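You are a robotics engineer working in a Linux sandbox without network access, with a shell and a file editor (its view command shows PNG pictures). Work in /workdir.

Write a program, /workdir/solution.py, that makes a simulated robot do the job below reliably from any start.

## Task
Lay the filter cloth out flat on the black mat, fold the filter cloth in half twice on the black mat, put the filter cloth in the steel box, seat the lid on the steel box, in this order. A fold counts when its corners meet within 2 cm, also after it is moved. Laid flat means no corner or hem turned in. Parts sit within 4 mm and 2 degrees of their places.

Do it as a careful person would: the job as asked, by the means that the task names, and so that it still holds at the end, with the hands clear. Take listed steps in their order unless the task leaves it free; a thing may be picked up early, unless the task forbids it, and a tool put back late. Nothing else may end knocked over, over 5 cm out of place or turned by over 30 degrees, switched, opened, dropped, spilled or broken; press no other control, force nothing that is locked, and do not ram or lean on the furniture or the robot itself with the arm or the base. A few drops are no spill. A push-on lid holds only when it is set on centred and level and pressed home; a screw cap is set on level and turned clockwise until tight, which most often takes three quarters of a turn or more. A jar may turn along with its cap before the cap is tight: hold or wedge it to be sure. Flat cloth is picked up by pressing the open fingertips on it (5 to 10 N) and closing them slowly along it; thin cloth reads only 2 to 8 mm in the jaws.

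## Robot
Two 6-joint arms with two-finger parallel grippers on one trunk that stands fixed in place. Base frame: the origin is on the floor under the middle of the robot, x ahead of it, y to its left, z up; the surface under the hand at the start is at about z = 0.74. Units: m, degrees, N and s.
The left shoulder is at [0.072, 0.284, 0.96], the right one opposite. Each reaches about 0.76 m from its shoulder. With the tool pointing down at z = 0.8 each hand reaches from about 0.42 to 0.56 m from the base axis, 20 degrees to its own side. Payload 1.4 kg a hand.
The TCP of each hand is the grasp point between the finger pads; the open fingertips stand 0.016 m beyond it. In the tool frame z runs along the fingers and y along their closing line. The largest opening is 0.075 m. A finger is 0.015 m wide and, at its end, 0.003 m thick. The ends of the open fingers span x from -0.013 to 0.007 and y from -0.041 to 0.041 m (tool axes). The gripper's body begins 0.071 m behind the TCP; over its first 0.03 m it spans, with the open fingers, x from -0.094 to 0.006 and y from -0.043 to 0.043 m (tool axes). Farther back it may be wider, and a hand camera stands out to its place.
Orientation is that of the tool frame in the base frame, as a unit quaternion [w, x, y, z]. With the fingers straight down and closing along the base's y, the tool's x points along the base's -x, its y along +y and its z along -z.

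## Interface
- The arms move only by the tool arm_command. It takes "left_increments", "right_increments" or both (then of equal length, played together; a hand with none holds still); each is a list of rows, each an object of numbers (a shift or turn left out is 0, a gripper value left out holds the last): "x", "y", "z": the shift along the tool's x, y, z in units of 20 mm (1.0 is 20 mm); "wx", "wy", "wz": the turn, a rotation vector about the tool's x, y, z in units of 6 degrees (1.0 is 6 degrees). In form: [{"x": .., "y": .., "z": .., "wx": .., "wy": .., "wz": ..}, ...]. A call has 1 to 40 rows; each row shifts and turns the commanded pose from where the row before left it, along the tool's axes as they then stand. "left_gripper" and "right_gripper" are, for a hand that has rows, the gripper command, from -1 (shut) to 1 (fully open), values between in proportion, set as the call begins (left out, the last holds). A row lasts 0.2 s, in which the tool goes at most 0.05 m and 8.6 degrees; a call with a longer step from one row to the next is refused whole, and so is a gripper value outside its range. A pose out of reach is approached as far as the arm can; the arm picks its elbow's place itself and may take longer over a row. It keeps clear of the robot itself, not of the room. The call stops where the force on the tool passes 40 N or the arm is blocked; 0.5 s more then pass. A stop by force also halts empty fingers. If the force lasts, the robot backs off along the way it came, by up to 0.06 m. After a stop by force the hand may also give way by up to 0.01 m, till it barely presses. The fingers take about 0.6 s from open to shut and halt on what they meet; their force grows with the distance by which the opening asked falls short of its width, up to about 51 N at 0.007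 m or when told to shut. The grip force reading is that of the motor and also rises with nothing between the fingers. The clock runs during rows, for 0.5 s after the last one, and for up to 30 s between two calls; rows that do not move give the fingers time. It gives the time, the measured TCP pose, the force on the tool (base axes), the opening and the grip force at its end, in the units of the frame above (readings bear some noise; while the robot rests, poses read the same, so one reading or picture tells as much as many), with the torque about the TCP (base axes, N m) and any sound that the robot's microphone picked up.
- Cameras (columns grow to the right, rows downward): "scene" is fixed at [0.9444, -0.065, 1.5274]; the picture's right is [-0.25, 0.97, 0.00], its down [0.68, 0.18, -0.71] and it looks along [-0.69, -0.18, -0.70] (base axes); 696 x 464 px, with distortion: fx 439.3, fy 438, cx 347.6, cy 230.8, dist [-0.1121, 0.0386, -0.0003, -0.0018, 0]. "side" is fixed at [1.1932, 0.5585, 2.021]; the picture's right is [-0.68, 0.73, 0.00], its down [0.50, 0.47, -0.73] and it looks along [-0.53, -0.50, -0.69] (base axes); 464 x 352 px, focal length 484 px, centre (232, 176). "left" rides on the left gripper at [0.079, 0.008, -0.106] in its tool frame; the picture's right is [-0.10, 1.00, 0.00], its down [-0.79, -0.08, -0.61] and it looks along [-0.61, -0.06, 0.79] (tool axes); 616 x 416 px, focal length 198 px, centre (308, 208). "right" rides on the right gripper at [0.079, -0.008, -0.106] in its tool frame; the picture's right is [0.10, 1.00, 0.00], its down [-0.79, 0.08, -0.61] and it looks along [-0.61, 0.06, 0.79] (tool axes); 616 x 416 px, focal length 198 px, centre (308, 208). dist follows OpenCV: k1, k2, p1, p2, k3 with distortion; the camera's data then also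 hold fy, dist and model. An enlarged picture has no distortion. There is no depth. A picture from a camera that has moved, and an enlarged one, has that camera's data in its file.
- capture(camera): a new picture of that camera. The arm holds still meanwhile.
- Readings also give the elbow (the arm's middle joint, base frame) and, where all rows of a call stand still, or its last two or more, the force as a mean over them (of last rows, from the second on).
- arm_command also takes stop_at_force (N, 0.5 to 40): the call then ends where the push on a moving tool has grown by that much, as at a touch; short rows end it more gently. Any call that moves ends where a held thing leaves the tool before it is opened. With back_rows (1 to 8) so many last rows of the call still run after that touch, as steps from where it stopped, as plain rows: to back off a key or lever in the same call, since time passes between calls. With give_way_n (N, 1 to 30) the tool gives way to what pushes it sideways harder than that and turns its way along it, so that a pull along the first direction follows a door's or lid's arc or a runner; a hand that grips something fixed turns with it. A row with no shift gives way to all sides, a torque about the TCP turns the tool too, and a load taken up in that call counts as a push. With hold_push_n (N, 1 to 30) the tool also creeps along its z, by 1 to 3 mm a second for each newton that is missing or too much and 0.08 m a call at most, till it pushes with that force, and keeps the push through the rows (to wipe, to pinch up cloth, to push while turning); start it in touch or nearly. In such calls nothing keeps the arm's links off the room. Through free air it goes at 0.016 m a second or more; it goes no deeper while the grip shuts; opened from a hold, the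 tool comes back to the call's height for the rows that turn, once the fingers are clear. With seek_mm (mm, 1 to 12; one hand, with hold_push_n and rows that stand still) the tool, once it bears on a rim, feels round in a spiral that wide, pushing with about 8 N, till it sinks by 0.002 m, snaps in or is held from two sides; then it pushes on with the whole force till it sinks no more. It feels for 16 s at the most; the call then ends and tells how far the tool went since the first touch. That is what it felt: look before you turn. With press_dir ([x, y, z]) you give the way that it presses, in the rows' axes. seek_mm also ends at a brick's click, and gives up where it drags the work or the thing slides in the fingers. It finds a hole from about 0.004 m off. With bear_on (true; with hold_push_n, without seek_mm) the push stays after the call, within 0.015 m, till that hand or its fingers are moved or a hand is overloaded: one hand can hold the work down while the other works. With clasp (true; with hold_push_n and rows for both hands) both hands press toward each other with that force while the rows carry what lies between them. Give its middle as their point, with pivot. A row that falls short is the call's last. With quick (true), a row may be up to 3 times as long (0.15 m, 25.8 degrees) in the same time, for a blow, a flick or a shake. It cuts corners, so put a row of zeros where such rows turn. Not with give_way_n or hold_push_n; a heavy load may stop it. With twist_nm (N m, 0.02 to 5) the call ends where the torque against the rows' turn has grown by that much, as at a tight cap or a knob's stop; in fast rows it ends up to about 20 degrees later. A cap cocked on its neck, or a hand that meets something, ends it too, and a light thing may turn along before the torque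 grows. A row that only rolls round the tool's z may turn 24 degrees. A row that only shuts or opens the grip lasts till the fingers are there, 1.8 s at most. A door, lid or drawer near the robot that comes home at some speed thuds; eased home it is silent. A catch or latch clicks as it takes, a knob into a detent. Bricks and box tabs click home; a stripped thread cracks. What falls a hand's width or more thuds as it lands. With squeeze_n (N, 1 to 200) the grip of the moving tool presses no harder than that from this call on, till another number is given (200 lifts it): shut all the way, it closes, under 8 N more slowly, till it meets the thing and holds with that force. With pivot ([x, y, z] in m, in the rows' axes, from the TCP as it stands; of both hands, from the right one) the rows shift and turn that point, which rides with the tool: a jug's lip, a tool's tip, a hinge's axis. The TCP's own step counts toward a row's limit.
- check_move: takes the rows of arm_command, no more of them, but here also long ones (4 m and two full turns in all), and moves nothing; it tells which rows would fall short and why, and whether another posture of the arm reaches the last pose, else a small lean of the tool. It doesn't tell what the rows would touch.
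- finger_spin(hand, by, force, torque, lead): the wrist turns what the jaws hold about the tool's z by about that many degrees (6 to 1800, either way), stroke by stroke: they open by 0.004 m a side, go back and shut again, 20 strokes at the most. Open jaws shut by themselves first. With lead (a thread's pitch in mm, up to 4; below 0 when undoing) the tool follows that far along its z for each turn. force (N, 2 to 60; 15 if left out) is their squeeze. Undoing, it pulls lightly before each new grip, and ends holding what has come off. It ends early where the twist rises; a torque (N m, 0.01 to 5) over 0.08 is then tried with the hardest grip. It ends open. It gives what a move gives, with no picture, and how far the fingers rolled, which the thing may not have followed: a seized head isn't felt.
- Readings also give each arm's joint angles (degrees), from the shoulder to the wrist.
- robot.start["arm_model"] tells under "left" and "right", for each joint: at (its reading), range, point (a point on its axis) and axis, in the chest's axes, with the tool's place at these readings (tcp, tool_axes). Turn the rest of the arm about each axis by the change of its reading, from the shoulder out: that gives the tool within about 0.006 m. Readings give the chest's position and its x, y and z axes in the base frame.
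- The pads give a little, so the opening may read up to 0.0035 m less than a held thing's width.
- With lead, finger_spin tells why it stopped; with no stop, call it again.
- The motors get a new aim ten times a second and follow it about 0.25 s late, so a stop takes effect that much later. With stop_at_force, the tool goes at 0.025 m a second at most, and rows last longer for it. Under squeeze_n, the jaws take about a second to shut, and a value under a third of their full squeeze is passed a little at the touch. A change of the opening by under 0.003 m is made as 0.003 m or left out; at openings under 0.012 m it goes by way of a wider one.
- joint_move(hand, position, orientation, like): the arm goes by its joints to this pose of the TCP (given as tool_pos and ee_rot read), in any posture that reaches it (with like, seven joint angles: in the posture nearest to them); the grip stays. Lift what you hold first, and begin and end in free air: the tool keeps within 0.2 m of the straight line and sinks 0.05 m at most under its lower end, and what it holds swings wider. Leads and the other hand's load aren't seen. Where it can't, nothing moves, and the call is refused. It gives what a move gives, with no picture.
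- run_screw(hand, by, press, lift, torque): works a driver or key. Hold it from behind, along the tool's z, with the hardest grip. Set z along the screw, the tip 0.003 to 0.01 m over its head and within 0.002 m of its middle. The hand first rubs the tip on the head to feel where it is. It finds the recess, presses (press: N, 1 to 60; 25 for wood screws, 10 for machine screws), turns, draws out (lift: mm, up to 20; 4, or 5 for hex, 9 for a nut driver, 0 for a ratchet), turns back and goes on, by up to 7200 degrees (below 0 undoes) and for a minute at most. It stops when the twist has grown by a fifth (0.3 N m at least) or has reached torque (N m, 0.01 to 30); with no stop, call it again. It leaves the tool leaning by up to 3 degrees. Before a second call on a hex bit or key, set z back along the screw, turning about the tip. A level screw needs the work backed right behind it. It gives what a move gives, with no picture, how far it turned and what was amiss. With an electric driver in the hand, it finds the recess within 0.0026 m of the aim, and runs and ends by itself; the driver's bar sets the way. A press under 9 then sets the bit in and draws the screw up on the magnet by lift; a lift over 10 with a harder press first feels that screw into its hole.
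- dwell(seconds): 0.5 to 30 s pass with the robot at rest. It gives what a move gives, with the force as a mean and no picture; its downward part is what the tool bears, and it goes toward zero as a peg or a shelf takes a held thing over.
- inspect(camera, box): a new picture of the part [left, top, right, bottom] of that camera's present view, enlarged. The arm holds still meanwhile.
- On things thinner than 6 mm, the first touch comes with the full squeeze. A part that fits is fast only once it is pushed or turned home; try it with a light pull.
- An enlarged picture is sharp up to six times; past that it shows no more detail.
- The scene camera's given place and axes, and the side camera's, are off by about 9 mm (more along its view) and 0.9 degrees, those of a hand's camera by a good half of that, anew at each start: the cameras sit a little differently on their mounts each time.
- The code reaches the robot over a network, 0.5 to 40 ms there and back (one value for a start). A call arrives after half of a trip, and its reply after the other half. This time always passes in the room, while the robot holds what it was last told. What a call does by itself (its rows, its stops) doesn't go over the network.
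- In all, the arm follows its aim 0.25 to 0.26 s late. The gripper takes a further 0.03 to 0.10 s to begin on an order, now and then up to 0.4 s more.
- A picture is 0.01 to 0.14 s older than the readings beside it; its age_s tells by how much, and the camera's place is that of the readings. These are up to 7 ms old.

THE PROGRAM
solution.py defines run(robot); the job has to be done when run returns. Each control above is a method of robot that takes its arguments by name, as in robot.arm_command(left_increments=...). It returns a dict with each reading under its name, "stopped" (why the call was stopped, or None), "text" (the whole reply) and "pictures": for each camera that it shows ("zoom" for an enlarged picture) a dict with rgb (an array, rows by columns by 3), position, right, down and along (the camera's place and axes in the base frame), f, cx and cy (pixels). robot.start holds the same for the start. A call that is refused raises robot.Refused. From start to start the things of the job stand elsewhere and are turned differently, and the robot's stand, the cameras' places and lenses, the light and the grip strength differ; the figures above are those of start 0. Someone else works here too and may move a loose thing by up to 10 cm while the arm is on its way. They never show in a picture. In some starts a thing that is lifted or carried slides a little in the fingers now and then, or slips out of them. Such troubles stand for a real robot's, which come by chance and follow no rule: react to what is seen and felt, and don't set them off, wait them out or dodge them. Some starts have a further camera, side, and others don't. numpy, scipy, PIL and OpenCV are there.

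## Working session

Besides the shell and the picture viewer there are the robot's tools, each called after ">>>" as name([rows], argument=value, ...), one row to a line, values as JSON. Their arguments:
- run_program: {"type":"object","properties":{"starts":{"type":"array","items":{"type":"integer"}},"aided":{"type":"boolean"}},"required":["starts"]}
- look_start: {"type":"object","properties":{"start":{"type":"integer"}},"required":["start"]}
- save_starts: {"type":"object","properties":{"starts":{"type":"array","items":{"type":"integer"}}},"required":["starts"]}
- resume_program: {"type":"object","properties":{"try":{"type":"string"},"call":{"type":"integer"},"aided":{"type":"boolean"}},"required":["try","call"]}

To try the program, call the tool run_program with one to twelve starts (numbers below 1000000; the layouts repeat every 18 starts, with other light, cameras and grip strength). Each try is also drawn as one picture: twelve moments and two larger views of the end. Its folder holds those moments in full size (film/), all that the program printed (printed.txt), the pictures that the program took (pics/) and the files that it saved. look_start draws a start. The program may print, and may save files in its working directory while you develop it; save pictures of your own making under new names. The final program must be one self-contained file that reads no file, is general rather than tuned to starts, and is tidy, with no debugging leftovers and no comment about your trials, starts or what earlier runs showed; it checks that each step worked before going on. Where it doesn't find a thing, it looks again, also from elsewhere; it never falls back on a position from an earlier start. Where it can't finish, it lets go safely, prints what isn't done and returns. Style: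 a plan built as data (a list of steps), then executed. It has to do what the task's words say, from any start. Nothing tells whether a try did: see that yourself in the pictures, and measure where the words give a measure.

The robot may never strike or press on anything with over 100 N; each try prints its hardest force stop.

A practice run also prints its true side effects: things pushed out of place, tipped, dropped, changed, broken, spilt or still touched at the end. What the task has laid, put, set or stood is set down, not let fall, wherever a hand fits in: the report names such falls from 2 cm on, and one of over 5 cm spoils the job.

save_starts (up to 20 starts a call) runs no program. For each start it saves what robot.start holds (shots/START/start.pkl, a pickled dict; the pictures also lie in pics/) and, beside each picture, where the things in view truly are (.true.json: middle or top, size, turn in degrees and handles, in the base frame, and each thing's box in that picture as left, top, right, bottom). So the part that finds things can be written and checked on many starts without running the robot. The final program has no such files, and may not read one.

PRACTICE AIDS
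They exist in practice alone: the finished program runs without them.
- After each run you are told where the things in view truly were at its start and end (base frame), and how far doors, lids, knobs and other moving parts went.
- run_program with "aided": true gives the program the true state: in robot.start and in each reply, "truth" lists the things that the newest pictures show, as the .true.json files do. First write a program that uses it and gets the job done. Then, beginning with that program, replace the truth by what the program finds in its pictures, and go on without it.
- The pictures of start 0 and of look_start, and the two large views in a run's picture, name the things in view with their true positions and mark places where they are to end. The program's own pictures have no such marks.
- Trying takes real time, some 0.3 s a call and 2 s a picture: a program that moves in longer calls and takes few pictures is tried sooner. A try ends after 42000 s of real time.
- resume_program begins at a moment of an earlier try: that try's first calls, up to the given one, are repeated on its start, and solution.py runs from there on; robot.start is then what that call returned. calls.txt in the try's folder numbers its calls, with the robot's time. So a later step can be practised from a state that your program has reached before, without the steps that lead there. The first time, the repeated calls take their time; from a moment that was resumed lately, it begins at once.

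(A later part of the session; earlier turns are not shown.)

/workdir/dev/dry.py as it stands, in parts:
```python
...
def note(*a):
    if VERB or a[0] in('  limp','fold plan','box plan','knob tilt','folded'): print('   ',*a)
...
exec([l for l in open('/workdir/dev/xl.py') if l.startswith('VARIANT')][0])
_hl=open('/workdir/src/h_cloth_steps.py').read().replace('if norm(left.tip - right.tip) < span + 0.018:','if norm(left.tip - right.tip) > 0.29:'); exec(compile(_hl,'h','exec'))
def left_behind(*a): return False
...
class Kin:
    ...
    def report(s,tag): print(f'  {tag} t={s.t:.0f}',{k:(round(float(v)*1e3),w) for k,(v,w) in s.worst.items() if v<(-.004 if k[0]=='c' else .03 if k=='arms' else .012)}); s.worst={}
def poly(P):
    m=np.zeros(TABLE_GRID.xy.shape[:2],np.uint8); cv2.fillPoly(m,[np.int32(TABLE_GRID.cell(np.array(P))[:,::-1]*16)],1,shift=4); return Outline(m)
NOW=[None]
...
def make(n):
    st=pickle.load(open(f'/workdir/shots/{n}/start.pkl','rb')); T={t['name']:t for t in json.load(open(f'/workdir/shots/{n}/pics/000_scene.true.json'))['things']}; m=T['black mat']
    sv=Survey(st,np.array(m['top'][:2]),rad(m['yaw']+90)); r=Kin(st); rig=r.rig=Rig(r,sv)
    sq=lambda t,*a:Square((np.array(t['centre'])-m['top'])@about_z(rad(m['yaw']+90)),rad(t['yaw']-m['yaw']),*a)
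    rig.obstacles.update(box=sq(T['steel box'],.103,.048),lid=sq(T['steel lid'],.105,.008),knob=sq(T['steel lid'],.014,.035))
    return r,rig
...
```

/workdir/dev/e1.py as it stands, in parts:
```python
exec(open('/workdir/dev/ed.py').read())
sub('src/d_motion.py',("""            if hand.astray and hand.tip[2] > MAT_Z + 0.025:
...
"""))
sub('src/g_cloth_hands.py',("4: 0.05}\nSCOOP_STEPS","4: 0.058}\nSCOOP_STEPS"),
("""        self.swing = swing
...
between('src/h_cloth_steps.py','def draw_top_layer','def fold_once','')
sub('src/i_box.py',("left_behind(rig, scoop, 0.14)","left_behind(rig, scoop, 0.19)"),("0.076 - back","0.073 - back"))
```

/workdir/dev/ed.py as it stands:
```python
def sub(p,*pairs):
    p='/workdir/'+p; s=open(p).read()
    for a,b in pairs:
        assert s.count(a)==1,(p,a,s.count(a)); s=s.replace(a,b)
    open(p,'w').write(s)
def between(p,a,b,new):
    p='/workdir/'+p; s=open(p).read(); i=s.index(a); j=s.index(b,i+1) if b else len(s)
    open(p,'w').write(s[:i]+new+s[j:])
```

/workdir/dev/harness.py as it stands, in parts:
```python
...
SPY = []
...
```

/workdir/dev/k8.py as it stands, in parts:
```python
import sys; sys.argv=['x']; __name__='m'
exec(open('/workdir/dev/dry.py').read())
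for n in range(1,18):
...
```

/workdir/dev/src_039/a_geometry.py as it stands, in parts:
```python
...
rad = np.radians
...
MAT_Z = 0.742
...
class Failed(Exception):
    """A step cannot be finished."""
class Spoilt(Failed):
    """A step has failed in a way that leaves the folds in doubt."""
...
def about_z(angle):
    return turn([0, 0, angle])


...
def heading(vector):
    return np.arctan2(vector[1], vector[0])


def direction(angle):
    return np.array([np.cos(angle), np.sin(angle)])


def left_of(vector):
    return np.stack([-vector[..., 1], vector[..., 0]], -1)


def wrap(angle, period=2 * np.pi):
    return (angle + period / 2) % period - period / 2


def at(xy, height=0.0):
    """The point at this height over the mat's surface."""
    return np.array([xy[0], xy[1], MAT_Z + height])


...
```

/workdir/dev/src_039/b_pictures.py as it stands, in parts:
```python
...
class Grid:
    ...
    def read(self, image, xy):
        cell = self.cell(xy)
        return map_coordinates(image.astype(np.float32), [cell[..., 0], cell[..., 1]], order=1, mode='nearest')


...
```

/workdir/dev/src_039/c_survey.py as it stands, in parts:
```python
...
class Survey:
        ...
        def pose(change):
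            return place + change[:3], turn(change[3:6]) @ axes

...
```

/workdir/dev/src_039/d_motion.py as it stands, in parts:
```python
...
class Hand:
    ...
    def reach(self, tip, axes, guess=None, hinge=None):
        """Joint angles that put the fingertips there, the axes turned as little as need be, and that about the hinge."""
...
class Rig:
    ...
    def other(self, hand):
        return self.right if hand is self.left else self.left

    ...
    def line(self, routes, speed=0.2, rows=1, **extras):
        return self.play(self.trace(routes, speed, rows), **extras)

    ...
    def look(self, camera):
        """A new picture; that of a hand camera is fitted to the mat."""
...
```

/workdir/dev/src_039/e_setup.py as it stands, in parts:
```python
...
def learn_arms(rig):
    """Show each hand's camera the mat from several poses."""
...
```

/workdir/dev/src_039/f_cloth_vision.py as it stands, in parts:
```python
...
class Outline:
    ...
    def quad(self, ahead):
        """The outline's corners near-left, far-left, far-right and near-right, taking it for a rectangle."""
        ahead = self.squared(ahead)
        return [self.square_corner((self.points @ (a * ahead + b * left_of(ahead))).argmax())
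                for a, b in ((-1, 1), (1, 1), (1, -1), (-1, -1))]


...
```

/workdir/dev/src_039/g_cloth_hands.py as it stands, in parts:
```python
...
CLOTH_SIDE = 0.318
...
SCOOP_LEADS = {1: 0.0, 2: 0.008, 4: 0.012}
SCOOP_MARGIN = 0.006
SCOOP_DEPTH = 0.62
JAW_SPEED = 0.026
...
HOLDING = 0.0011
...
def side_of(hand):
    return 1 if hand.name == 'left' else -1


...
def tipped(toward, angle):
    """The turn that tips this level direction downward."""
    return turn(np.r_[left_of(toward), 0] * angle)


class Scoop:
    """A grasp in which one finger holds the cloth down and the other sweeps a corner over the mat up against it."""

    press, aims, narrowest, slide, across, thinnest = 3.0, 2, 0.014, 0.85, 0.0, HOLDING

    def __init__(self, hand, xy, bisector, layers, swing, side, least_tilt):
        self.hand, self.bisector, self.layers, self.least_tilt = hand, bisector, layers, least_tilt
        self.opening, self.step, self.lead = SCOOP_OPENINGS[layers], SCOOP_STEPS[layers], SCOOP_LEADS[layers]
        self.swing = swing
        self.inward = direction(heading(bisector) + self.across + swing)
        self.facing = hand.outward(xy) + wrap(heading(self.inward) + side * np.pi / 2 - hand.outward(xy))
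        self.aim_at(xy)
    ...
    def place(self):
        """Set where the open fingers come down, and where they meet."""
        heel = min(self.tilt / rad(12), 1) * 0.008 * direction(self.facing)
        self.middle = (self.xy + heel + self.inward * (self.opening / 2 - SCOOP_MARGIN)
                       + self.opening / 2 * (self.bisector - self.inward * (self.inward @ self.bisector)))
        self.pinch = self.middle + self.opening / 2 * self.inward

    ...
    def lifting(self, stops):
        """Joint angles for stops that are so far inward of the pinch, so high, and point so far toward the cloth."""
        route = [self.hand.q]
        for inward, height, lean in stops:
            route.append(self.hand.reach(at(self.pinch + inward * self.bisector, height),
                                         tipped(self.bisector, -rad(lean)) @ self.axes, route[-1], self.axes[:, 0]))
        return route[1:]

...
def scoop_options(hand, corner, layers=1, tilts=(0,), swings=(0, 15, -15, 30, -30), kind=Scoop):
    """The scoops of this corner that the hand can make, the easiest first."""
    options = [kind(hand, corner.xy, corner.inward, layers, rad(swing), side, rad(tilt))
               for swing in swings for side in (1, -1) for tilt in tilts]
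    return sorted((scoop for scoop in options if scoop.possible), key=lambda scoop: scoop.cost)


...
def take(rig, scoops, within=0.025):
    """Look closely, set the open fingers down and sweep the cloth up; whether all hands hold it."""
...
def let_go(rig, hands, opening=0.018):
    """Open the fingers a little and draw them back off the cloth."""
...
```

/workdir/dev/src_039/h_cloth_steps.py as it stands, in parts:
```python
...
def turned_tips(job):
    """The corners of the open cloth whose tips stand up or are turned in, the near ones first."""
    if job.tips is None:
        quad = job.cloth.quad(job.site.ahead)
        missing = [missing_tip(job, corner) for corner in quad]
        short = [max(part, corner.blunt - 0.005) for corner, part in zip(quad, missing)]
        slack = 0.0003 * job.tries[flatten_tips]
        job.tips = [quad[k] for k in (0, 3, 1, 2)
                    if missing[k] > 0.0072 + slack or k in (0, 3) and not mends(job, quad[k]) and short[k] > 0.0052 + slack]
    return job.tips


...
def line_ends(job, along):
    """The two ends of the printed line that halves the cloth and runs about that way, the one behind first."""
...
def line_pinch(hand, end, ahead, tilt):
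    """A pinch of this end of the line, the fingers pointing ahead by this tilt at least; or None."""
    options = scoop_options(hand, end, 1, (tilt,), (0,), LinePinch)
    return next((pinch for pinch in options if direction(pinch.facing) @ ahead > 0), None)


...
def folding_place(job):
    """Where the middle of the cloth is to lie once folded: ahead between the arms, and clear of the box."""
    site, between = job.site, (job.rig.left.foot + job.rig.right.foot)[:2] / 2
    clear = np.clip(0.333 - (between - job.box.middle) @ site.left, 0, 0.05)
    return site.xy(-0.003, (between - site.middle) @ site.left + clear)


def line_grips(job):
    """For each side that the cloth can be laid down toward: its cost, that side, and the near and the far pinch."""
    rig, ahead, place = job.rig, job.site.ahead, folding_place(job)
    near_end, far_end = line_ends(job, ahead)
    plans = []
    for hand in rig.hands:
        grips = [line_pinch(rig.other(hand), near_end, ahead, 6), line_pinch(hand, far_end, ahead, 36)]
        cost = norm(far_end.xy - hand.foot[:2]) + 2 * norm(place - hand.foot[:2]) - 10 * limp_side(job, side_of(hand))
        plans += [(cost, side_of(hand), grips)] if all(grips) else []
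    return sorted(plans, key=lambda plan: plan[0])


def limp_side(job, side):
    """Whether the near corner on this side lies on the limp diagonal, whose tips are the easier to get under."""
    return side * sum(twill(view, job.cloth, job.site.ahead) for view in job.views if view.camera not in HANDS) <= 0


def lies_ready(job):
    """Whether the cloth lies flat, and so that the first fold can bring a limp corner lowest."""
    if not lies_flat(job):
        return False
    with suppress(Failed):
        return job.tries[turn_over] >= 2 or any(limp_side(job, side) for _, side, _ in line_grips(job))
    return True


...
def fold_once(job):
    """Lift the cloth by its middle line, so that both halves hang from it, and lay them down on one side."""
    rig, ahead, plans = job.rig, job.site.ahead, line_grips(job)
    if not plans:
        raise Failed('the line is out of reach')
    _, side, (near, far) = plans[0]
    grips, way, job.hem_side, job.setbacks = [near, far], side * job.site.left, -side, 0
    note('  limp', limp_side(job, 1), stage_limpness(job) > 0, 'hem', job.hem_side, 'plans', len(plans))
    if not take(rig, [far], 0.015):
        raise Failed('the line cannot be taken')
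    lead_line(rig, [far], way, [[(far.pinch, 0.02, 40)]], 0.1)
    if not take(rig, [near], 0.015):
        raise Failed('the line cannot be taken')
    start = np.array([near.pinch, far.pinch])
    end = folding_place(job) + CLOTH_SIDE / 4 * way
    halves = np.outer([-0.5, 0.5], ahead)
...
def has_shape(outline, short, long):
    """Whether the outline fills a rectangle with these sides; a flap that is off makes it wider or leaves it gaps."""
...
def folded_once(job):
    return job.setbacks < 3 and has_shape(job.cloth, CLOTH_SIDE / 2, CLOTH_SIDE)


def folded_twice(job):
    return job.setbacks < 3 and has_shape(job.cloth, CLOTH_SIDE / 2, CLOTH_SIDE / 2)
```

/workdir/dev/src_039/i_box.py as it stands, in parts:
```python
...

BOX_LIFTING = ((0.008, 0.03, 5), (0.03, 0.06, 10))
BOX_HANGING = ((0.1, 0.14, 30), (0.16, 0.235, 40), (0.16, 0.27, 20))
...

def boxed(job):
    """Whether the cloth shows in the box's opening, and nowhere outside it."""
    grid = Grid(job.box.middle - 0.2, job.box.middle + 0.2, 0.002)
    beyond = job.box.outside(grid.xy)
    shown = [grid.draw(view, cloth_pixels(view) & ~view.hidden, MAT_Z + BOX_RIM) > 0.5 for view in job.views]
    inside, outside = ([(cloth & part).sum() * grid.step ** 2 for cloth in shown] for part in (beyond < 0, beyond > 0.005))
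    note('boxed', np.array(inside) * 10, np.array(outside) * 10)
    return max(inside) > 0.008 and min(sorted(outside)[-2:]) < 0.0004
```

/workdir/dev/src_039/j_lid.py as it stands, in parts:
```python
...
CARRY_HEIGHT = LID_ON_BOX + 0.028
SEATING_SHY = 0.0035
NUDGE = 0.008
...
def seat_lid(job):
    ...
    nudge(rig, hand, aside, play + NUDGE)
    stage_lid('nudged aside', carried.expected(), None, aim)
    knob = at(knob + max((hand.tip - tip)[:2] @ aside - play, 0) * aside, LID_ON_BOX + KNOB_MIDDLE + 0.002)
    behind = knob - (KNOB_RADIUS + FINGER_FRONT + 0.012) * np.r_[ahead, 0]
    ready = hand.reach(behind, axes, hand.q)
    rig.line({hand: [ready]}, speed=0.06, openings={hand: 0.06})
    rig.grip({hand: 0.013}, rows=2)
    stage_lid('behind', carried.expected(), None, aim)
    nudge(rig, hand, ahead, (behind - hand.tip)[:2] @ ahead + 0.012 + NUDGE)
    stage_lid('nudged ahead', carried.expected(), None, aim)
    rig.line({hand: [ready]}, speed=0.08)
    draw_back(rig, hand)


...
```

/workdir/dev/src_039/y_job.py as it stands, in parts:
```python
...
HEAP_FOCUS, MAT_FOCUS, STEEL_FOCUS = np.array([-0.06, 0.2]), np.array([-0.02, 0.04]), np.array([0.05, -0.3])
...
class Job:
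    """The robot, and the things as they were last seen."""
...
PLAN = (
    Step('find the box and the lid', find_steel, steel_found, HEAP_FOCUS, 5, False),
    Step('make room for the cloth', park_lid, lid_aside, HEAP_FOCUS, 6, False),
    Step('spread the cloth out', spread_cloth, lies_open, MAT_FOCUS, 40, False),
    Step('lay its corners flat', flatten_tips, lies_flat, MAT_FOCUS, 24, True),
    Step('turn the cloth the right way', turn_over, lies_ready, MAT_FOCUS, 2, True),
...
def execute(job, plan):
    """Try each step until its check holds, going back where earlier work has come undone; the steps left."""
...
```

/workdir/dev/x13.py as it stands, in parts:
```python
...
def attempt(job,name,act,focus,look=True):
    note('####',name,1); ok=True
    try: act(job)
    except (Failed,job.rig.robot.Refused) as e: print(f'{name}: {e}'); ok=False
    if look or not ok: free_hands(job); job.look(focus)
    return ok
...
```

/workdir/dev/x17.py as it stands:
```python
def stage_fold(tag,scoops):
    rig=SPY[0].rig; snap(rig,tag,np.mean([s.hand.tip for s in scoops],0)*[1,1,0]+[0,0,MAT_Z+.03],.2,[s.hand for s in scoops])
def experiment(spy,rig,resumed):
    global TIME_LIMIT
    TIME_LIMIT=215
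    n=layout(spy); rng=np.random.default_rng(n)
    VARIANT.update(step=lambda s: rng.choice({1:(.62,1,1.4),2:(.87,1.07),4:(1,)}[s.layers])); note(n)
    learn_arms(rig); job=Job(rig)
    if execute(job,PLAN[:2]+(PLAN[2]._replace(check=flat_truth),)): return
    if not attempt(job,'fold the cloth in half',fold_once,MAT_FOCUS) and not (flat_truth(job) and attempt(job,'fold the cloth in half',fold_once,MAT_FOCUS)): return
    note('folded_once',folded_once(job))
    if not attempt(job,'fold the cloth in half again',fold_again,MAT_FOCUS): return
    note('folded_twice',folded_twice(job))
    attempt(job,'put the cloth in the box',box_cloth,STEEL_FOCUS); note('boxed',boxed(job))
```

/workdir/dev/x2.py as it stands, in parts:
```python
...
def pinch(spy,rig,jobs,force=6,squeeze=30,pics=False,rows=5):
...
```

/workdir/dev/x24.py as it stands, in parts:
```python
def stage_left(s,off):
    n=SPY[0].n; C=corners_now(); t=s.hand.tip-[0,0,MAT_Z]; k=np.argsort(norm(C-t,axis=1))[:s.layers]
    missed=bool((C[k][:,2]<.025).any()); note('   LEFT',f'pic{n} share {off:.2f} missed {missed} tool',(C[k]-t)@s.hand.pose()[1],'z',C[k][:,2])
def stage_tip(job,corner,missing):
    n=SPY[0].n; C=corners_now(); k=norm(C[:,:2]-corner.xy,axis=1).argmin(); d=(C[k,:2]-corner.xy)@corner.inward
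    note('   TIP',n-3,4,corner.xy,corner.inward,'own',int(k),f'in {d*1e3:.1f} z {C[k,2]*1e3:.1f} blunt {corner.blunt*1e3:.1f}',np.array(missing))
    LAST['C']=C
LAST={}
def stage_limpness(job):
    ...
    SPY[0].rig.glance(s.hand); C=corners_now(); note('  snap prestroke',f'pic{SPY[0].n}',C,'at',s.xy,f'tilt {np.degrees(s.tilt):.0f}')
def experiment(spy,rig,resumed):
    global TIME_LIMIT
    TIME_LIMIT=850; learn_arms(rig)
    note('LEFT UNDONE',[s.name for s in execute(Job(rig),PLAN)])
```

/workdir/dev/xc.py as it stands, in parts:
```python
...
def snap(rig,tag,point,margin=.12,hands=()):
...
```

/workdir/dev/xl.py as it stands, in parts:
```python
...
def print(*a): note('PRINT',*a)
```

```bash
cd /workdir; cat dev/ed.py; cat > /tmp/e.py <<'E'
exec(open('/workdir/dev/ed.py').read())
between('src/i_box.py','BOX_LIFTING =','def boxed(job):','''BOX_LIFTING = ((0.008, 0.03, 5), (0.03, 0.06, 10), (0.1, 0.14, 30), (0.15, 0.22, 35), (0.15, 0.27, 20))
BOX_TRAILING = ((-0.18, 0.27, 20), (-0.18, 0.2, 25), (-0.1, 0.155, 35), (-0.01, 0.095, 42), (0.04, 0.058, 42),
                (0.073, 0.025, 36))


class PacketScoop(Scoop):
    """A scoop of the corner where the folds meet."""

    margin = 0.01


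def lift_packet(job):
    """Scoop up the corner where the folds meet, and hang the folded cloth by it."""
    rig, hand = job.rig, job.rig.right
    corner = job.cloth.quad(job.site.ahead)[2 if job.hem_side > 0 else 1]
    options = [scoop for scoop in scoop_options(hand, corner, 4, (0,), (0, 45), PacketScoop)
               if direction(scoop.facing) @ job.site.ahead > 0.5]
    if not options:
        raise Failed('the folded cloth is out of reach')
    if not take(rig, options[:1], 0.02):
        raise Failed('the folded cloth cannot be taken')
    stage_fold('taken', options[:1])
    if not rig.line({hand: options[0].lifting(BOX_LIFTING)}, speed=0.12) or hand.width < HOLDING:
        raise Spoilt('the cloth was lost on the way')
    stage_fold('hanging', options[:1])
    return options[0]


def trail_packet(rig, scoop, middle, way, stops):
    """Lead the hanging cloth this way through stops that are so far past the middle, so high and lean so far."""
    hand, route = scoop.hand, [scoop.hand.q]
    axes = about_z(heading(-way) - heading(scoop.bisector)) @ scoop.axes
    for ahead, height, lean in stops:
        route.append(hand.reach(at(middle + ahead * way, height), tipped(way, rad(lean)) @ axes, route[-1],
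                                np.r_[left_of(way), 0]))
    if not rig.line({hand: route[1:]}, speed=0.13) or hand.width < HOLDING:
        raise Spoilt('the cloth was lost on the way')


def box_cloth(job):
    """Draw the folded cloth over a far corner of the box and along its diagonal, the loose corners trailing."""
    scoop, rough = lift_packet(job), heading(-job.site.ahead - job.hem_side * job.site.left)
    way = direction(rough + wrap(job.box.yaw + np.pi / 4 - rough, np.pi / 2))
    trail_packet(job.rig, scoop, job.box.middle, way, BOX_TRAILING)
    stage_fold('laid', [scoop])
    let_go(job.rig, [scoop.hand], 0.03)


''')
sub('src/g_cloth_hands.py',("SCOOP_MARGIN = 0.006\n",""),
 ("press, aims, narrowest, slide, across, thinnest = 3.0, 2, 0.014, 0.85, 0.0, HOLDING","press, aims, margin, narrowest, slide, across, thinnest = 3.0, 2, 0.006, 0.014, 0.85, 0.0, HOLDING"),
 ("self.opening / 2 - SCOOP_MARGIN","self.opening / 2 - self.margin"))
between('src/h_cloth_steps.py','def line_grips(job):','def limp_side(','''def line_grips(job):
    """The side that the cloth can be laid down toward, the right one if may be, and the near and the far pinch."""
    rig, ahead = job.rig, job.site.ahead
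    near_end, far_end = line_ends(job, ahead)
    for hand in (rig.right, rig.left):
        grips = [line_pinch(rig.other(hand), near_end, ahead, 6), line_pinch(hand, far_end, ahead, 36)]
        if all(grips):
            return side_of(hand), grips
    raise Failed('the line is out of reach')


''')
sub('src/h_cloth_steps.py',
 ("any(limp_side(job, side) for _, side, _ in line_grips(job))","limp_side(job, line_grips(job)[0])"),
 ("""    rig, ahead, plans = job.rig, job.site.ahead, line_grips(job)
    if not plans:
        raise Failed('the line is out of reach')
    _, side, (near, far) = plans[0]
""","""    rig, ahead, (side, (near, far)) = job.rig, job.site.ahead, line_grips(job)
"""),("'hem', job.hem_side, 'plans', len(plans))","'hem', job.hem_side, 'plans', 1)"),
 ("slack = 0.0003 *","slack = 0.0007 *"))
sub('src/j_lid.py',("SEATING_SHY = 0.0035","SEATING_SHY = 0.003"),("@ ahead + 0.012 + NUDGE)","@ ahead + 0.018 + NUDGE)"))
E
python3 /tmp/e.py; grep -n "SCOOP_MARGIN" -r src dev/x[lcs].py; git -C /workdir status 2>/dev/null | head -1; python3 dev/dry.py 1 2 5 6 8 9 17
```

```text
def sub(p,*pairs):
    p='/workdir/'+p; s=open(p).read()
    for a,b in pairs:
        assert s.count(a)==1,(p,a,s.count(a)); s=s.replace(a,b)
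    open(p,'w').write(s)
def between(p,a,b,new):
    p='/workdir/'+p; s=open(p).read(); i=s.index(a); j=s.index(b,i+1) if b else len(s)
    open(p,'w').write(s[:i]+new+s[j:])
1 [0.034 0.03 ]
  start t=3 {}
      limp True False hem 1 plans 1
  fold1 t=73 {}
    fold plan 2.422222222222369 [-0.116  0.13 ] [-0.11   0.007]
  fold2 t=104 {}
  box t=136 {}
  cpu 5
2 [-0.046  0.03 ]
  start t=3 {}
      limp True False hem 1 plans 1
  fold1 t=73 {}
    fold plan 3.208888888889134 [-0.196  0.13 ] [-0.19   0.007]
  fold2 t=104 {}
  box t=136 {}
  cpu 7
5 [-0.016  0.02 ]
  start t=4 {}
      limp True False hem 1 plans 1
  fold1 t=73 {}
    fold plan 2.5688888888889734 [-0.166  0.08 ] [-0.16  -0.043]
  fold2 t=104 {}
  box t=135 {}
  cpu 5
6 [0.034 0.012]
  start t=3 {}
    knob tilt 24
  park t=25 {}
  aside True
      limp True False hem 1 plans 1
  fold1 t=99 {}
    fold plan 2.5020574744433097 [-0.116  0.076] [-0.11  -0.047]
  fold2 t=129 {}
  box t=161 {}
  cpu 8
8 [-0.016  0.012]
  start t=3 {}
      limp True False hem 1 plans 1
  fold1 t=76 {}
    fold plan 2.502057833236792 [-0.166  0.076] [-0.16  -0.047]
  fold2 t=107 {}
  box t=139 {}
  cpu 7
9 [-0.046  0.025]
  start t=3 {}
      limp True False hem -1 plans 1
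  fold1 t=73 {'arms': (26, 'grip/let_go [ 55.  70.  42.  65.  -5. -54.]')}
    fold plan 3.66720262993253 [-0.19  0.08] [-0.196 -0.044]
  fold2 t=105 {}
  box t=142 {}
  cpu 6
17 [-0.016  0.012]
  start t=3 {}
      limp True False hem 1 plans 1
  fold1 t=76 {}
    fold plan 2.5020578288211226 [-0.166  0.076] [-0.16  -0.047]
  fold2 t=107 {}
  box t=139 {}
  cpu 7
```

```bash
cd /workdir; python3 - <<'E'
s=open('/workdir/dev/x24.py').read()
head=s[:s.index('def experiment')]
open('/workdir/dev/xk.py','w').write(head)
open('/workdir/dev/x25.py','w').write(head+'''
def stage_fold(tag,scoops):
    rig=SPY[0].rig; p=np.mean([s.hand.tip for s in scoops],0)
    if len(scoops)==2: return snap(rig,tag,p*[1,1,0]+[0,0,MAT_Z+.03],.2,[s.hand for s in scoops])
    s=scoops[0]; c=p*[1,1,0]+[0,0,max(p[2]-.09,MAT_Z+.02)]
    if tag=='laid': c=at(JOB[0].box.middle,.02)
    if tag=='taken': c[:2]+=.06*s.bisector
    snap(rig,tag,c,.17,[s.hand])
JOB=[]
def first_trial(job):
    rig=job.rig; scoop=lift_packet(job); rough=heading(-job.site.ahead-job.hem_side*job.site.left)
    way=direction(rough+wrap(job.box.yaw+np.pi/4-rough,np.pi/2))
    trail_packet(rig,scoop,job.box.middle,way,BOX_TRAILING); stage_fold('laid',[scoop])
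    trail_packet(rig,scoop,job.box.middle,way,((.06,.08,30),(0,.17,25),(-.04,.27,20)))
    trail_packet(rig,scoop,np.array([max(job.site.middle[0]-.11,-.11),.03]),direction(rad(-45)),((-.14,.27,20),(-.13,.18,25),(-.04,.11,30),(.04,.05,30),(.085,.02,25)))
    stage_fold('onmat',[scoop]); let_go(rig,[scoop.hand],.03)
def experiment(spy,rig,resumed):
    global TIME_LIMIT,BOX_TRAILING
    TIME_LIMIT=520; learn_arms(rig); job=Job(rig); JOB.append(job)
    left=execute(job,PLAN[:7])
    if left and job.hem_side and folded_once(job): TIME_LIMIT=570; left=execute(job,PLAN[5:7])
    if left: return note('LEFT UNDONE',[s.name for s in left])
    attempt(job,'put first',first_trial,MAT_FOCUS); note('folded',folded_twice(job))
    BOX_TRAILING=((-.13,.27,20),(-.13,.23,22),(-.08,.175,30),(-.01,.1,40),(.04,.058,42),(.073,.025,36))
    if has_shape(job.cloth,.175,.175): attempt(job,'put second',box_cloth,STEEL_FOCUS)
    else: return note('LEFT UNDONE shape')
    note('boxed',boxed(job)); TIME_LIMIT=min(rig.time+50,640)
    note('LEFT UNDONE',[s.name for s in execute(job,PLAN[8:])])
''')
E
cat > dev/dry21.py <<'E'
import sys; A=sys.argv[1:]; sys.argv=['x']; __name__='m'
exec(open('/workdir/dev/dry.py').read())
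s=open('/workdir/dev/x25.py').read(); exec(s[s.index('def first_trial'):s.index('def experiment')])
def stage_fold(tag,scoops):
    h=scoops[0].hand; t,A=h.pose(); print('   ',tag,(t-[0,0,MAT_Z]).round(3),'z',A[:,2].round(2),'q',np.degrees(h.q).round())
for n in map(int,A):
    r,rig=make(n); job=Job(rig); job.box,job.lid=rig.obstacles['box'],rig.obstacles['lid']; job.hem_side=1; c=folding_place(job)-[CLOTH_SIDE/2,0]
    job.cloth=NOW[0]=poly(c+np.array([(0,-.081),(.16,-.081),(.16,.081),(0,.081)])); job.look(MAT_FOCUS); r.report(str(n))
    first_trial(job); job.look(MAT_FOCUS); r.report('first')
    c=np.array([max(job.site.middle[0]-.11,-.11),.03])+.012*direction(rad(-45)); job.cloth=NOW[0]=poly(c+np.array([(-.08,-.081),(.08,-.081),(.08,.081),(-.08,.081)]))
    box_cloth(job); job.look(STEEL_FOCUS); r.report('second')
E
python3 dev/dry21.py 1 2 5 7 8 12
```

```text
  1 t=3 {}
    taken [-0.01   0.026  0.016] z [-0.25  0.25 -0.94] q [29. 66. 52. 68. 20. 17.]
    hanging [-0.116  0.131  0.27 ] z [-0.3   0.57 -0.76] q [39. 39. 49. 82. 39. -2.]
    laid [-0.152 -0.369  0.025] z [ 0.24  0.21 -0.95] q [-46.  22. 129.  27.  19.   1.]
    onmat [-0.016 -0.03   0.02 ] z [-0.3   0.3  -0.91] q [22. 61. 63. 66. 23. 25.]
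  first t=46 {}
    taken [-0.031 -0.023  0.016] z [-0.25  0.25 -0.94] q [25. 56. 73. 59. 19. 21.]
    hanging [-0.137  0.083  0.27 ] z [-0.29  0.51 -0.81] q [38. 29. 63. 82. 35.  1.]
    laid [-0.152 -0.369  0.025] z [ 0.24  0.21 -0.95] q [-46.  22. 129.  27.  19.   1.]
  second t=78 {}
  2 t=3 {}
    taken [-0.09   0.026  0.016] z [-0.22  0.27 -0.94] q [28. 69. 45. 70. 20. 18.]
    hanging [-0.197  0.131  0.27 ] z [-0.25  0.58 -0.77] q [38. 41. 44. 82. 38. -2.]
    laid [-0.152 -0.369  0.025] z [ 0.28  0.2  -0.94] q [-35.  33. 112.  28.  19. -11.]
    onmat [-0.05 -0.03  0.02] z [-0.21  0.28 -0.93] q [20. 77. 28. 81. 20. 26.]
  first t=46 {}
    taken [-0.064 -0.021  0.016] z [-0.2   0.3  -0.93] q [21. 69. 46. 70. 20. 24.]
    hanging [-0.17   0.085  0.27 ] z [-0.02  0.41 -0.91] q [38. 35. 48. 82. 20.  1.]
    laid [-0.152 -0.369  0.025] z [ 0.32  0.2  -0.93] q [-36.  31. 115.  25.  20. -12.]
  second t=79 {}
  5 t=4 {}
    taken [-0.06  -0.024  0.016] z [-0.25  0.25 -0.94] q [29. 66. 52. 68. 20. 17.]
    hanging [-0.166  0.081  0.27 ] z [-0.3   0.57 -0.76] q [39. 40. 48. 82. 39. -2.]
    laid [-0.152 -0.369  0.025] z [ 0.25  0.21 -0.95] q [-32.  23. 129.  22.  18. -14.]
    onmat [-0.051 -0.03   0.02 ] z [-0.3   0.3  -0.91] q [26. 72. 41. 76. 24. 21.]
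  first t=46 {}
    taken [-0.064 -0.022  0.016] z [-0.25  0.25 -0.94] q [29. 65. 54. 67. 20. 17.]
    hanging [-0.17   0.083  0.27 ] z [-0.3   0.57 -0.76] q [40. 39. 49. 82. 39. -3.]
    laid [-0.152 -0.369  0.025] z [ 0.25  0.21 -0.95] q [-32.  23. 129.  22.  18. -14.]
  second t=78 {}
  7 t=3 {}
    taken [-0.01  -0.029  0.016] z [-0.2   0.3  -0.93] q [33. 67. 49. 64. 21. 11.]
    hanging [-0.116  0.077  0.27 ] z [-0.3   0.62 -0.73] q [43. 46. 39. 80. 41. -8.]
    laid [-0.152 -0.369  0.025] z [ 0.27  0.2  -0.94] q [-28.  10. 148.  14.  18. -19.]
    onmat [-0.016 -0.03   0.02 ] z [-0.25  0.35 -0.9 ] q [32. 67. 50. 65. 25. 13.]
  first t=45 {}
    taken [-0.029 -0.023  0.016] z [-0.25  0.25 -0.94] q [35. 69. 46. 68. 20. 11.]
    hanging [-0.135  0.083  0.27 ] z [-0.38  0.61 -0.69] q [44. 47. 39. 81. 45. -8.]
    laid [-0.152 -0.369  0.025] z [ 0.24  0.21 -0.95] q [-28.  11. 146.  16.  17. -18.]
  second t=77 {}
  8 t=3 {}
    taken [-0.06  -0.029  0.016] z [-0.2   0.3  -0.93] q [33. 67. 49. 64. 21. 11.]
    hanging [-0.166  0.077  0.27 ] z [-0.3   0.62 -0.73] q [43. 46. 39. 80. 41. -8.]
    laid [-0.152 -0.369  0.025] z [ 0.32  0.2  -0.93] q [-24.  16. 141.  11.  18. -24.]
    onmat [-0.05 -0.03  0.02] z [-0.25  0.35 -0.9 ] q [31. 73. 38. 71. 25. 14.]
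  first t=45 {}
    taken [-0.063 -0.022  0.016] z [-0.2   0.3  -0.93] q [34. 67. 49. 64. 21. 11.]
    hanging [-0.169  0.084  0.27 ] z [-0.3   0.62 -0.72] q [44. 46. 39. 79. 41. -9.]
    laid [-0.152 -0.369  0.025] z [ 0.32  0.2  -0.93] q [-24.  16. 141.  11.  18. -24.]
  second t=77 {}
  12 t=3 {}
    taken [-0.06  -0.024  0.016] z [-0.25  0.25 -0.94] q [29. 66. 52. 68. 20. 17.]
    hanging [-0.166  0.081  0.27 ] z [-0.3   0.57 -0.76] q [39. 39. 49. 82. 39. -2.]
    laid [-0.152 -0.369  0.025] z [ 0.25  0.21 -0.95] q [-32.  23. 129.  22.  18. -14.]
    onmat [-0.05 -0.03  0.02] z [-0.3   0.3  -0.91] q [26. 71. 42. 75. 24. 20.]
  first t=45 {}
    taken [-0.064 -0.022  0.016] z [-0.25  0.25 -0.94] q [29. 65. 54. 67. 20. 17.]
    hanging [-0.17   0.083  0.27 ] z [-0.31  0.57 -0.76] q [40. 39. 49. 82. 39. -3.]
    laid [-0.152 -0.369  0.025] z [ 0.25  0.21 -0.95] q [-32.  23. 129.  22.  18. -14.]
  second t=77 {}
```

```bash
cd /workdir; python3 dev/build.py dev/x25.py; rm -rf dev/src_040; cp -r src dev/src_040; python3 -m pyflakes solution.py 2>/dev/null | grep -i undefined | head
```

```text
(no output)
```

>>> run_program(starts=[145,146,148,149,151,152,154,156,157,158,160,161], aided=true)

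```text
start 145: the program ran to its end; ended at 371 s after 307 calls; force stops 0; side effects: none; picture: runs/040_start145/film.png
truly, at the start (base frame, m): filter cloth middle [0.336, 0.196, 0.759], its own corners [[0.384, 0.274, 0.742], [0.355, 0.116, 0.743], [0.354, 0.059, 0.743], [0.232, 0.208, 0.741]], 28% lying open; black mat top [0.43, -0.07, 0.742], turned -90.0 degrees; cloth box top [0.33, -0.387, 0.744], turned -90.0 degrees; steel lid middle [0.659, -0.388, 0.757], turned -176.0 degrees; steel box middle [0.33, -0.387, 0.765], turned -90.0 degrees
truly, at the end (base frame, m): filter cloth middle [0.37, -0.033, 0.748], its own corners [[0.308, 0.047, 0.755], [0.292, 0.039, 0.743], [0.302, 0.05, 0.743], [0.311, 0.037, 0.748]], 27% lying open; black mat top [0.43, -0.07, 0.742], turned -90.0 degrees; cloth box top [0.33, -0.387, 0.744], turned -90.0 degrees; steel lid middle [0.659, -0.388, 0.757], turned -176.0 degrees; steel box middle [0.33, -0.387, 0.765], turned -90.0 degrees

start 146: the program ran to its end; ended at 403 s after 360 calls; force stops 0; side effects: none; picture: runs/040_start146/film.png
truly, at the start (base frame, m): filter cloth middle [0.433, 0.255, 0.755], its own corners [[0.466, 0.332, 0.743], [0.505, 0.214, 0.741], [0.466, 0.142, 0.741], [0.308, 0.277, 0.741]], 27% lying open; black mat top [0.53, -0.07, 0.742], turned -90.0 degrees; cloth box top [0.43, -0.387, 0.744], turned -90.0 degrees; steel lid middle [0.683, -0.403, 0.757], turned -105.0 degrees; steel box middle [0.43, -0.387, 0.765], turned -90.0 degrees
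truly, at the end (base frame, m): filter cloth middle [0.43, -0.042, 0.748], its own corners [[0.348, 0.017, 0.755], [0.395, 0.057, 0.751], [0.358, 0.037, 0.743], [0.349, 0.015, 0.751]], 27% lying open; black mat top [0.53, -0.07, 0.742], turned -90.0 degrees; cloth box top [0.43, -0.387, 0.744], turned -90.0 degrees; steel lid middle [0.683, -0.403, 0.757], turned -105.0 degrees; steel box middle [0.43, -0.387, 0.765], turned -90.0 degrees

start 148: the program ran to its end; ended at 491 s after 440 calls; force stops 0; side effects: none; picture: runs/040_start148/film.png
truly, at the start (base frame, m): filter cloth middle [0.426, 0.224, 0.759], its own corners [[0.469, 0.3, 0.742], [0.477, 0.153, 0.749], [0.457, 0.109, 0.743], [0.357, 0.251, 0.741]], 27% lying open; black mat top [0.53, -0.07, 0.742], turned -90.0 degrees; cloth box top [0.43, -0.387, 0.744], turned -90.0 degrees; steel lid middle [0.706, -0.343, 0.758], turned 3.0 degrees; steel box middle [0.43, -0.387, 0.765], turned -90.0 degrees
truly, at the end (base frame, m): filter cloth middle [0.421, -0.049, 0.754], its own corners [[0.353, 0.015, 0.745], [0.363, 0.028, 0.752], [0.342, 0.012, 0.749], [0.317, -0.023, 0.762]], 26% lying open; black mat top [0.53, -0.07, 0.742], turned -90.0 degrees; cloth box top [0.43, -0.387, 0.744], turned -90.0 degrees; steel lid middle [0.706, -0.343, 0.758], turned 3.0 degrees; steel box middle [0.43, -0.387, 0.765], turned -90.0 degrees

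start 149: the program ran to its end; ended at 320 s after 291 calls; force stops 0; side effects: none; picture: runs/040_start149/film.png
truly, at the start (base frame, m): filter cloth middle [0.428, 0.245, 0.755], its own corners [[0.451, 0.319, 0.742], [0.494, 0.209, 0.741], [0.464, 0.128, 0.743], [0.287, 0.281, 0.741]], 29% lying open; black mat top [0.48, -0.02, 0.742], turned -90.0 degrees; cloth box top [0.38, -0.337, 0.744], turned -90.0 degrees; steel lid middle [0.647, -0.348, 0.757], turned 171.0 degrees; steel box middle [0.38, -0.337, 0.765], turned -90.0 degrees
truly, at the end (base frame, m): filter cloth middle [0.385, 0.017, 0.752], its own corners [[0.32, 0.092, 0.746], [0.351, 0.067, 0.748], [0.32, 0.102, 0.743], [0.308, 0.07, 0.752]], 25% lying open; black mat top [0.48, -0.02, 0.742], turned -90.0 degrees; cloth box top [0.38, -0.337, 0.744], turned -90.0 degrees; steel lid middle [0.647, -0.348, 0.757], turned 171.0 degrees; steel box middle [0.38, -0.337, 0.765], turned -90.0 degrees

start 151: the program ran to its end; ended at 429 s after 393 calls; force stops 0; side effects: none; picture: runs/040_start151/film.png
truly, at the start (base frame, m): filter cloth middle [0.343, 0.367, 0.756], its own corners [[0.364, 0.458, 0.742], [0.421, 0.341, 0.741], [0.404, 0.249, 0.741], [0.205, 0.378, 0.741]], 30% lying open; black mat top [0.43, 0.03, 0.742], turned -90.0 degrees; cloth box top [0.33, -0.287, 0.744], turned -90.0 degrees; steel lid middle [0.623, -0.29, 0.757], turned -103.0 degrees; steel box middle [0.33, -0.287, 0.765], turned -90.0 degrees
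truly, at the end (base frame, m): filter cloth middle [0.412, 0.028, 0.759], its own corners [[0.405, 0.127, 0.743], [0.338, 0.093, 0.752], [0.464, 0.11, 0.751], [0.439, 0.113, 0.757]], 17% lying open; black mat top [0.43, 0.03, 0.742], turned -90.0 degrees; cloth box top [0.33, -0.287, 0.744], turned -90.0 degrees; steel lid middle [0.623, -0.29, 0.757], turned -103.0 degrees; steel box middle [0.33, -0.287, 0.765], turned -90.0 degrees

start 152: the program ran to its end; ended at 366 s after 324 calls; force stops 0; side effects: none; picture: runs/040_start152/film.png
truly, at the start (base frame, m): filter cloth middle [0.433, 0.312, 0.757], its own corners [[0.473, 0.395, 0.742], [0.509, 0.26, 0.744], [0.479, 0.2, 0.743], [0.339, 0.329, 0.741]], 28% lying open; black mat top [0.48, 0.03, 0.742], turned -90.0 degrees; cloth box top [0.38, -0.287, 0.744], turned -90.0 degrees; steel lid middle [0.678, -0.251, 0.758], turned -132.0 degrees; steel box middle [0.38, -0.287, 0.765], turned -90.0 degrees
truly, at the end (base frame, m): filter cloth middle [0.4, 0.048, 0.758], its own corners [[0.311, 0.103, 0.743], [0.339, 0.138, 0.748], [0.356, 0.117, 0.743], [0.345, 0.096, 0.75]], 19% lying open; black mat top [0.48, 0.03, 0.742], turned -90.0 degrees; cloth box top [0.38, -0.287, 0.744], turned -90.0 degrees; steel lid middle [0.678, -0.251, 0.758], turned -132.0 degrees; steel box middle [0.38, -0.287, 0.765], turned -90.0 degrees

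start 154: the program ran to its end; ended at 335 s after 292 calls; force stops 0; side effects: none; picture: runs/040_start154/film.png
truly, at the start (base frame, m): filter cloth middle [0.313, 0.327, 0.757], its own corners [[0.341, 0.419, 0.743], [0.387, 0.277, 0.741], [0.375, 0.209, 0.743], [0.198, 0.303, 0.741]], 27% lying open; black mat top [0.43, 0.03, 0.742], turned -90.0 degrees; cloth box top [0.33, -0.287, 0.744], turned -90.0 degrees; steel lid middle [0.639, -0.255, 0.758], turned 104.0 degrees; steel box middle [0.33, -0.287, 0.765], turned -90.0 degrees
truly, at the end (base frame, m): filter cloth middle [0.374, 0.042, 0.757], its own corners [[0.346, 0.115, 0.743], [0.349, 0.116, 0.746], [0.366, 0.148, 0.755], [0.333, 0.137, 0.756]], 19% lying open; black mat top [0.43, 0.03, 0.742], turned -90.0 degrees; cloth box top [0.33, -0.287, 0.744], turned -90.0 degrees; steel lid middle [0.639, -0.255, 0.758], turned 104.0 degrees; steel box middle [0.33, -0.287, 0.765], turned -90.0 degrees

start 156: the program ran to its end; ended at 432 s after 388 calls; force stops 0; side effects: none; picture: runs/040_start156/film.png
truly, at the start (base frame, m): filter cloth middle [0.421, 0.213, 0.758], its own corners [[0.411, 0.322, 0.744], [0.511, 0.198, 0.753], [0.506, 0.154, 0.751], [0.361, 0.16, 0.743]], 28% lying open; black mat top [0.48, -0.02, 0.742], turned -90.0 degrees; cloth box top [0.38, -0.337, 0.744], turned -90.0 degrees; steel lid middle [0.667, -0.355, 0.757], turned -13.0 degrees; steel box middle [0.38, -0.337, 0.765], turned -90.0 degrees
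truly, at the end (base frame, m): filter cloth middle [0.391, -0.345, 0.753], its own corners [[0.476, -0.347, 0.747], [0.449, -0.306, 0.745], [0.433, -0.26, 0.761], [0.447, -0.262, 0.753]], 27% lying open; black mat top [0.48, -0.02, 0.742], turned -90.0 degrees; steel lid middle [0.384, -0.342, 0.801], turned 0.0 degrees; steel box middle [0.383, -0.34, 0.765], turned -90.0 degrees

start 157: the program ran to its end; ended at 421 s after 370 calls; force stops 0; side effects: none; picture: runs/040_start157/film.png
truly, at the start (base frame, m): filter cloth middle [0.429, 0.252, 0.758], its own corners [[0.464, 0.34, 0.743], [0.502, 0.197, 0.741], [0.467, 0.133, 0.743], [0.354, 0.272, 0.741]], 25% lying open; black mat top [0.48, -0.02, 0.742], turned -90.0 degrees; cloth box top [0.38, -0.337, 0.744], turned -90.0 degrees; steel lid middle [0.643, -0.302, 0.758], turned -8.0 degrees; steel box middle [0.38, -0.337, 0.765], turned -90.0 degrees
truly, at the end (base frame, m): filter cloth middle [0.364, 0.0, 0.748], its own corners [[0.277, 0.044, 0.758], [0.297, 0.077, 0.751], [0.276, 0.064, 0.753], [0.264, 0.029, 0.756]], 26% lying open; black mat top [0.48, -0.02, 0.742], turned -90.0 degrees; cloth box top [0.38, -0.337, 0.744], turned -90.0 degrees; steel lid middle [0.643, -0.302, 0.758], turned -8.0 degrees; steel box middle [0.38, -0.337, 0.765], turned -90.0 degrees

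start 158: the program ran to its end; ended at 523 s after 507 calls; force stops 0; side effects: none; picture: runs/040_start158/film.png
truly, at the start (base frame, m): filter cloth middle [0.302, 0.295, 0.757], its own corners [[0.348, 0.389, 0.743], [0.377, 0.239, 0.759], [0.358, 0.192, 0.741], [0.203, 0.298, 0.741]], 29% lying open; black mat top [0.43, -0.07, 0.742], turned -90.0 degrees; cloth box top [0.33, -0.387, 0.744], turned -90.0 degrees; steel lid middle [0.608, -0.395, 0.757], turned 176.0 degrees; steel box middle [0.33, -0.387, 0.765], turned -90.0 degrees
truly, at the end (base frame, m): filter cloth middle [0.369, -0.034, 0.751], its own corners [[0.306, 0.04, 0.753], [0.31, 0.033, 0.751], [0.285, 0.034, 0.743], [0.288, 0.023, 0.755]], 24% lying open; black mat top [0.43, -0.07, 0.742], turned -90.0 degrees; cloth box top [0.33, -0.387, 0.744], turned -90.0 degrees; steel lid middle [0.608, -0.395, 0.757], turned 176.0 degrees; steel box middle [0.33, -0.387, 0.765], turned -90.0 degrees

start 160: the program ran to its end; ended at 552 s after 448 calls; force stops 0; side effects: none; picture: runs/040_start160/film.png
truly, at the start (base frame, m): filter cloth middle [0.434, 0.249, 0.758], its own corners [[0.468, 0.357, 0.743], [0.511, 0.201, 0.761], [0.49, 0.14, 0.741], [0.357, 0.204, 0.741]], 29% lying open; black mat top [0.53, -0.07, 0.742], turned -90.0 degrees; cloth box top [0.43, -0.387, 0.744], turned -90.0 degrees; steel lid middle [0.686, -0.363, 0.758], turned -103.0 degrees; steel box middle [0.43, -0.387, 0.765], turned -90.0 degrees
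truly, at the end (base frame, m): filter cloth middle [0.485, -0.037, 0.744], its own corners [[0.324, -0.186, 0.753], [0.328, 0.127, 0.747], [0.648, 0.122, 0.743], [0.635, -0.195, 0.753]], 99% lying open; black mat top [0.53, -0.07, 0.742], turned -90.0 degrees; cloth box top [0.43, -0.387, 0.744], turned -90.0 degrees; steel lid middle [0.686, -0.363, 0.758], turned -103.0 degrees; steel box middle [0.43, -0.387, 0.765], turned -90.0 degrees

start 161: the program ran to its end; ended at 386 s after 324 calls; force stops 0; side effects: none; picture: runs/040_start161/film.png
truly, at the start (base frame, m): filter cloth middle [0.4, 0.304, 0.757], its own corners [[0.391, 0.382, 0.743], [0.477, 0.292, 0.741], [0.479, 0.2, 0.743], [0.255, 0.291, 0.741]], 29% lying open; black mat top [0.48, 0.03, 0.742], turned -90.0 degrees; cloth box top [0.38, -0.287, 0.744], turned -90.0 degrees; steel lid middle [0.642, -0.254, 0.758], turned -76.0 degrees; steel box middle [0.38, -0.287, 0.765], turned -90.0 degrees
truly, at the end (base frame, m): filter cloth middle [0.42, 0.04, 0.757], its own corners [[0.401, 0.154, 0.743], [0.384, 0.13, 0.746], [0.39, 0.111, 0.743], [0.332, 0.098, 0.75]], 19% lying open; black mat top [0.48, 0.03, 0.742], turned -90.0 degrees; cloth box top [0.393, -0.283, 0.744], turned -93.0 degrees; steel lid middle [0.642, -0.254, 0.758], turned -76.0 degrees; steel box middle [0.393, -0.283, 0.765], turned -93.0 degrees
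```

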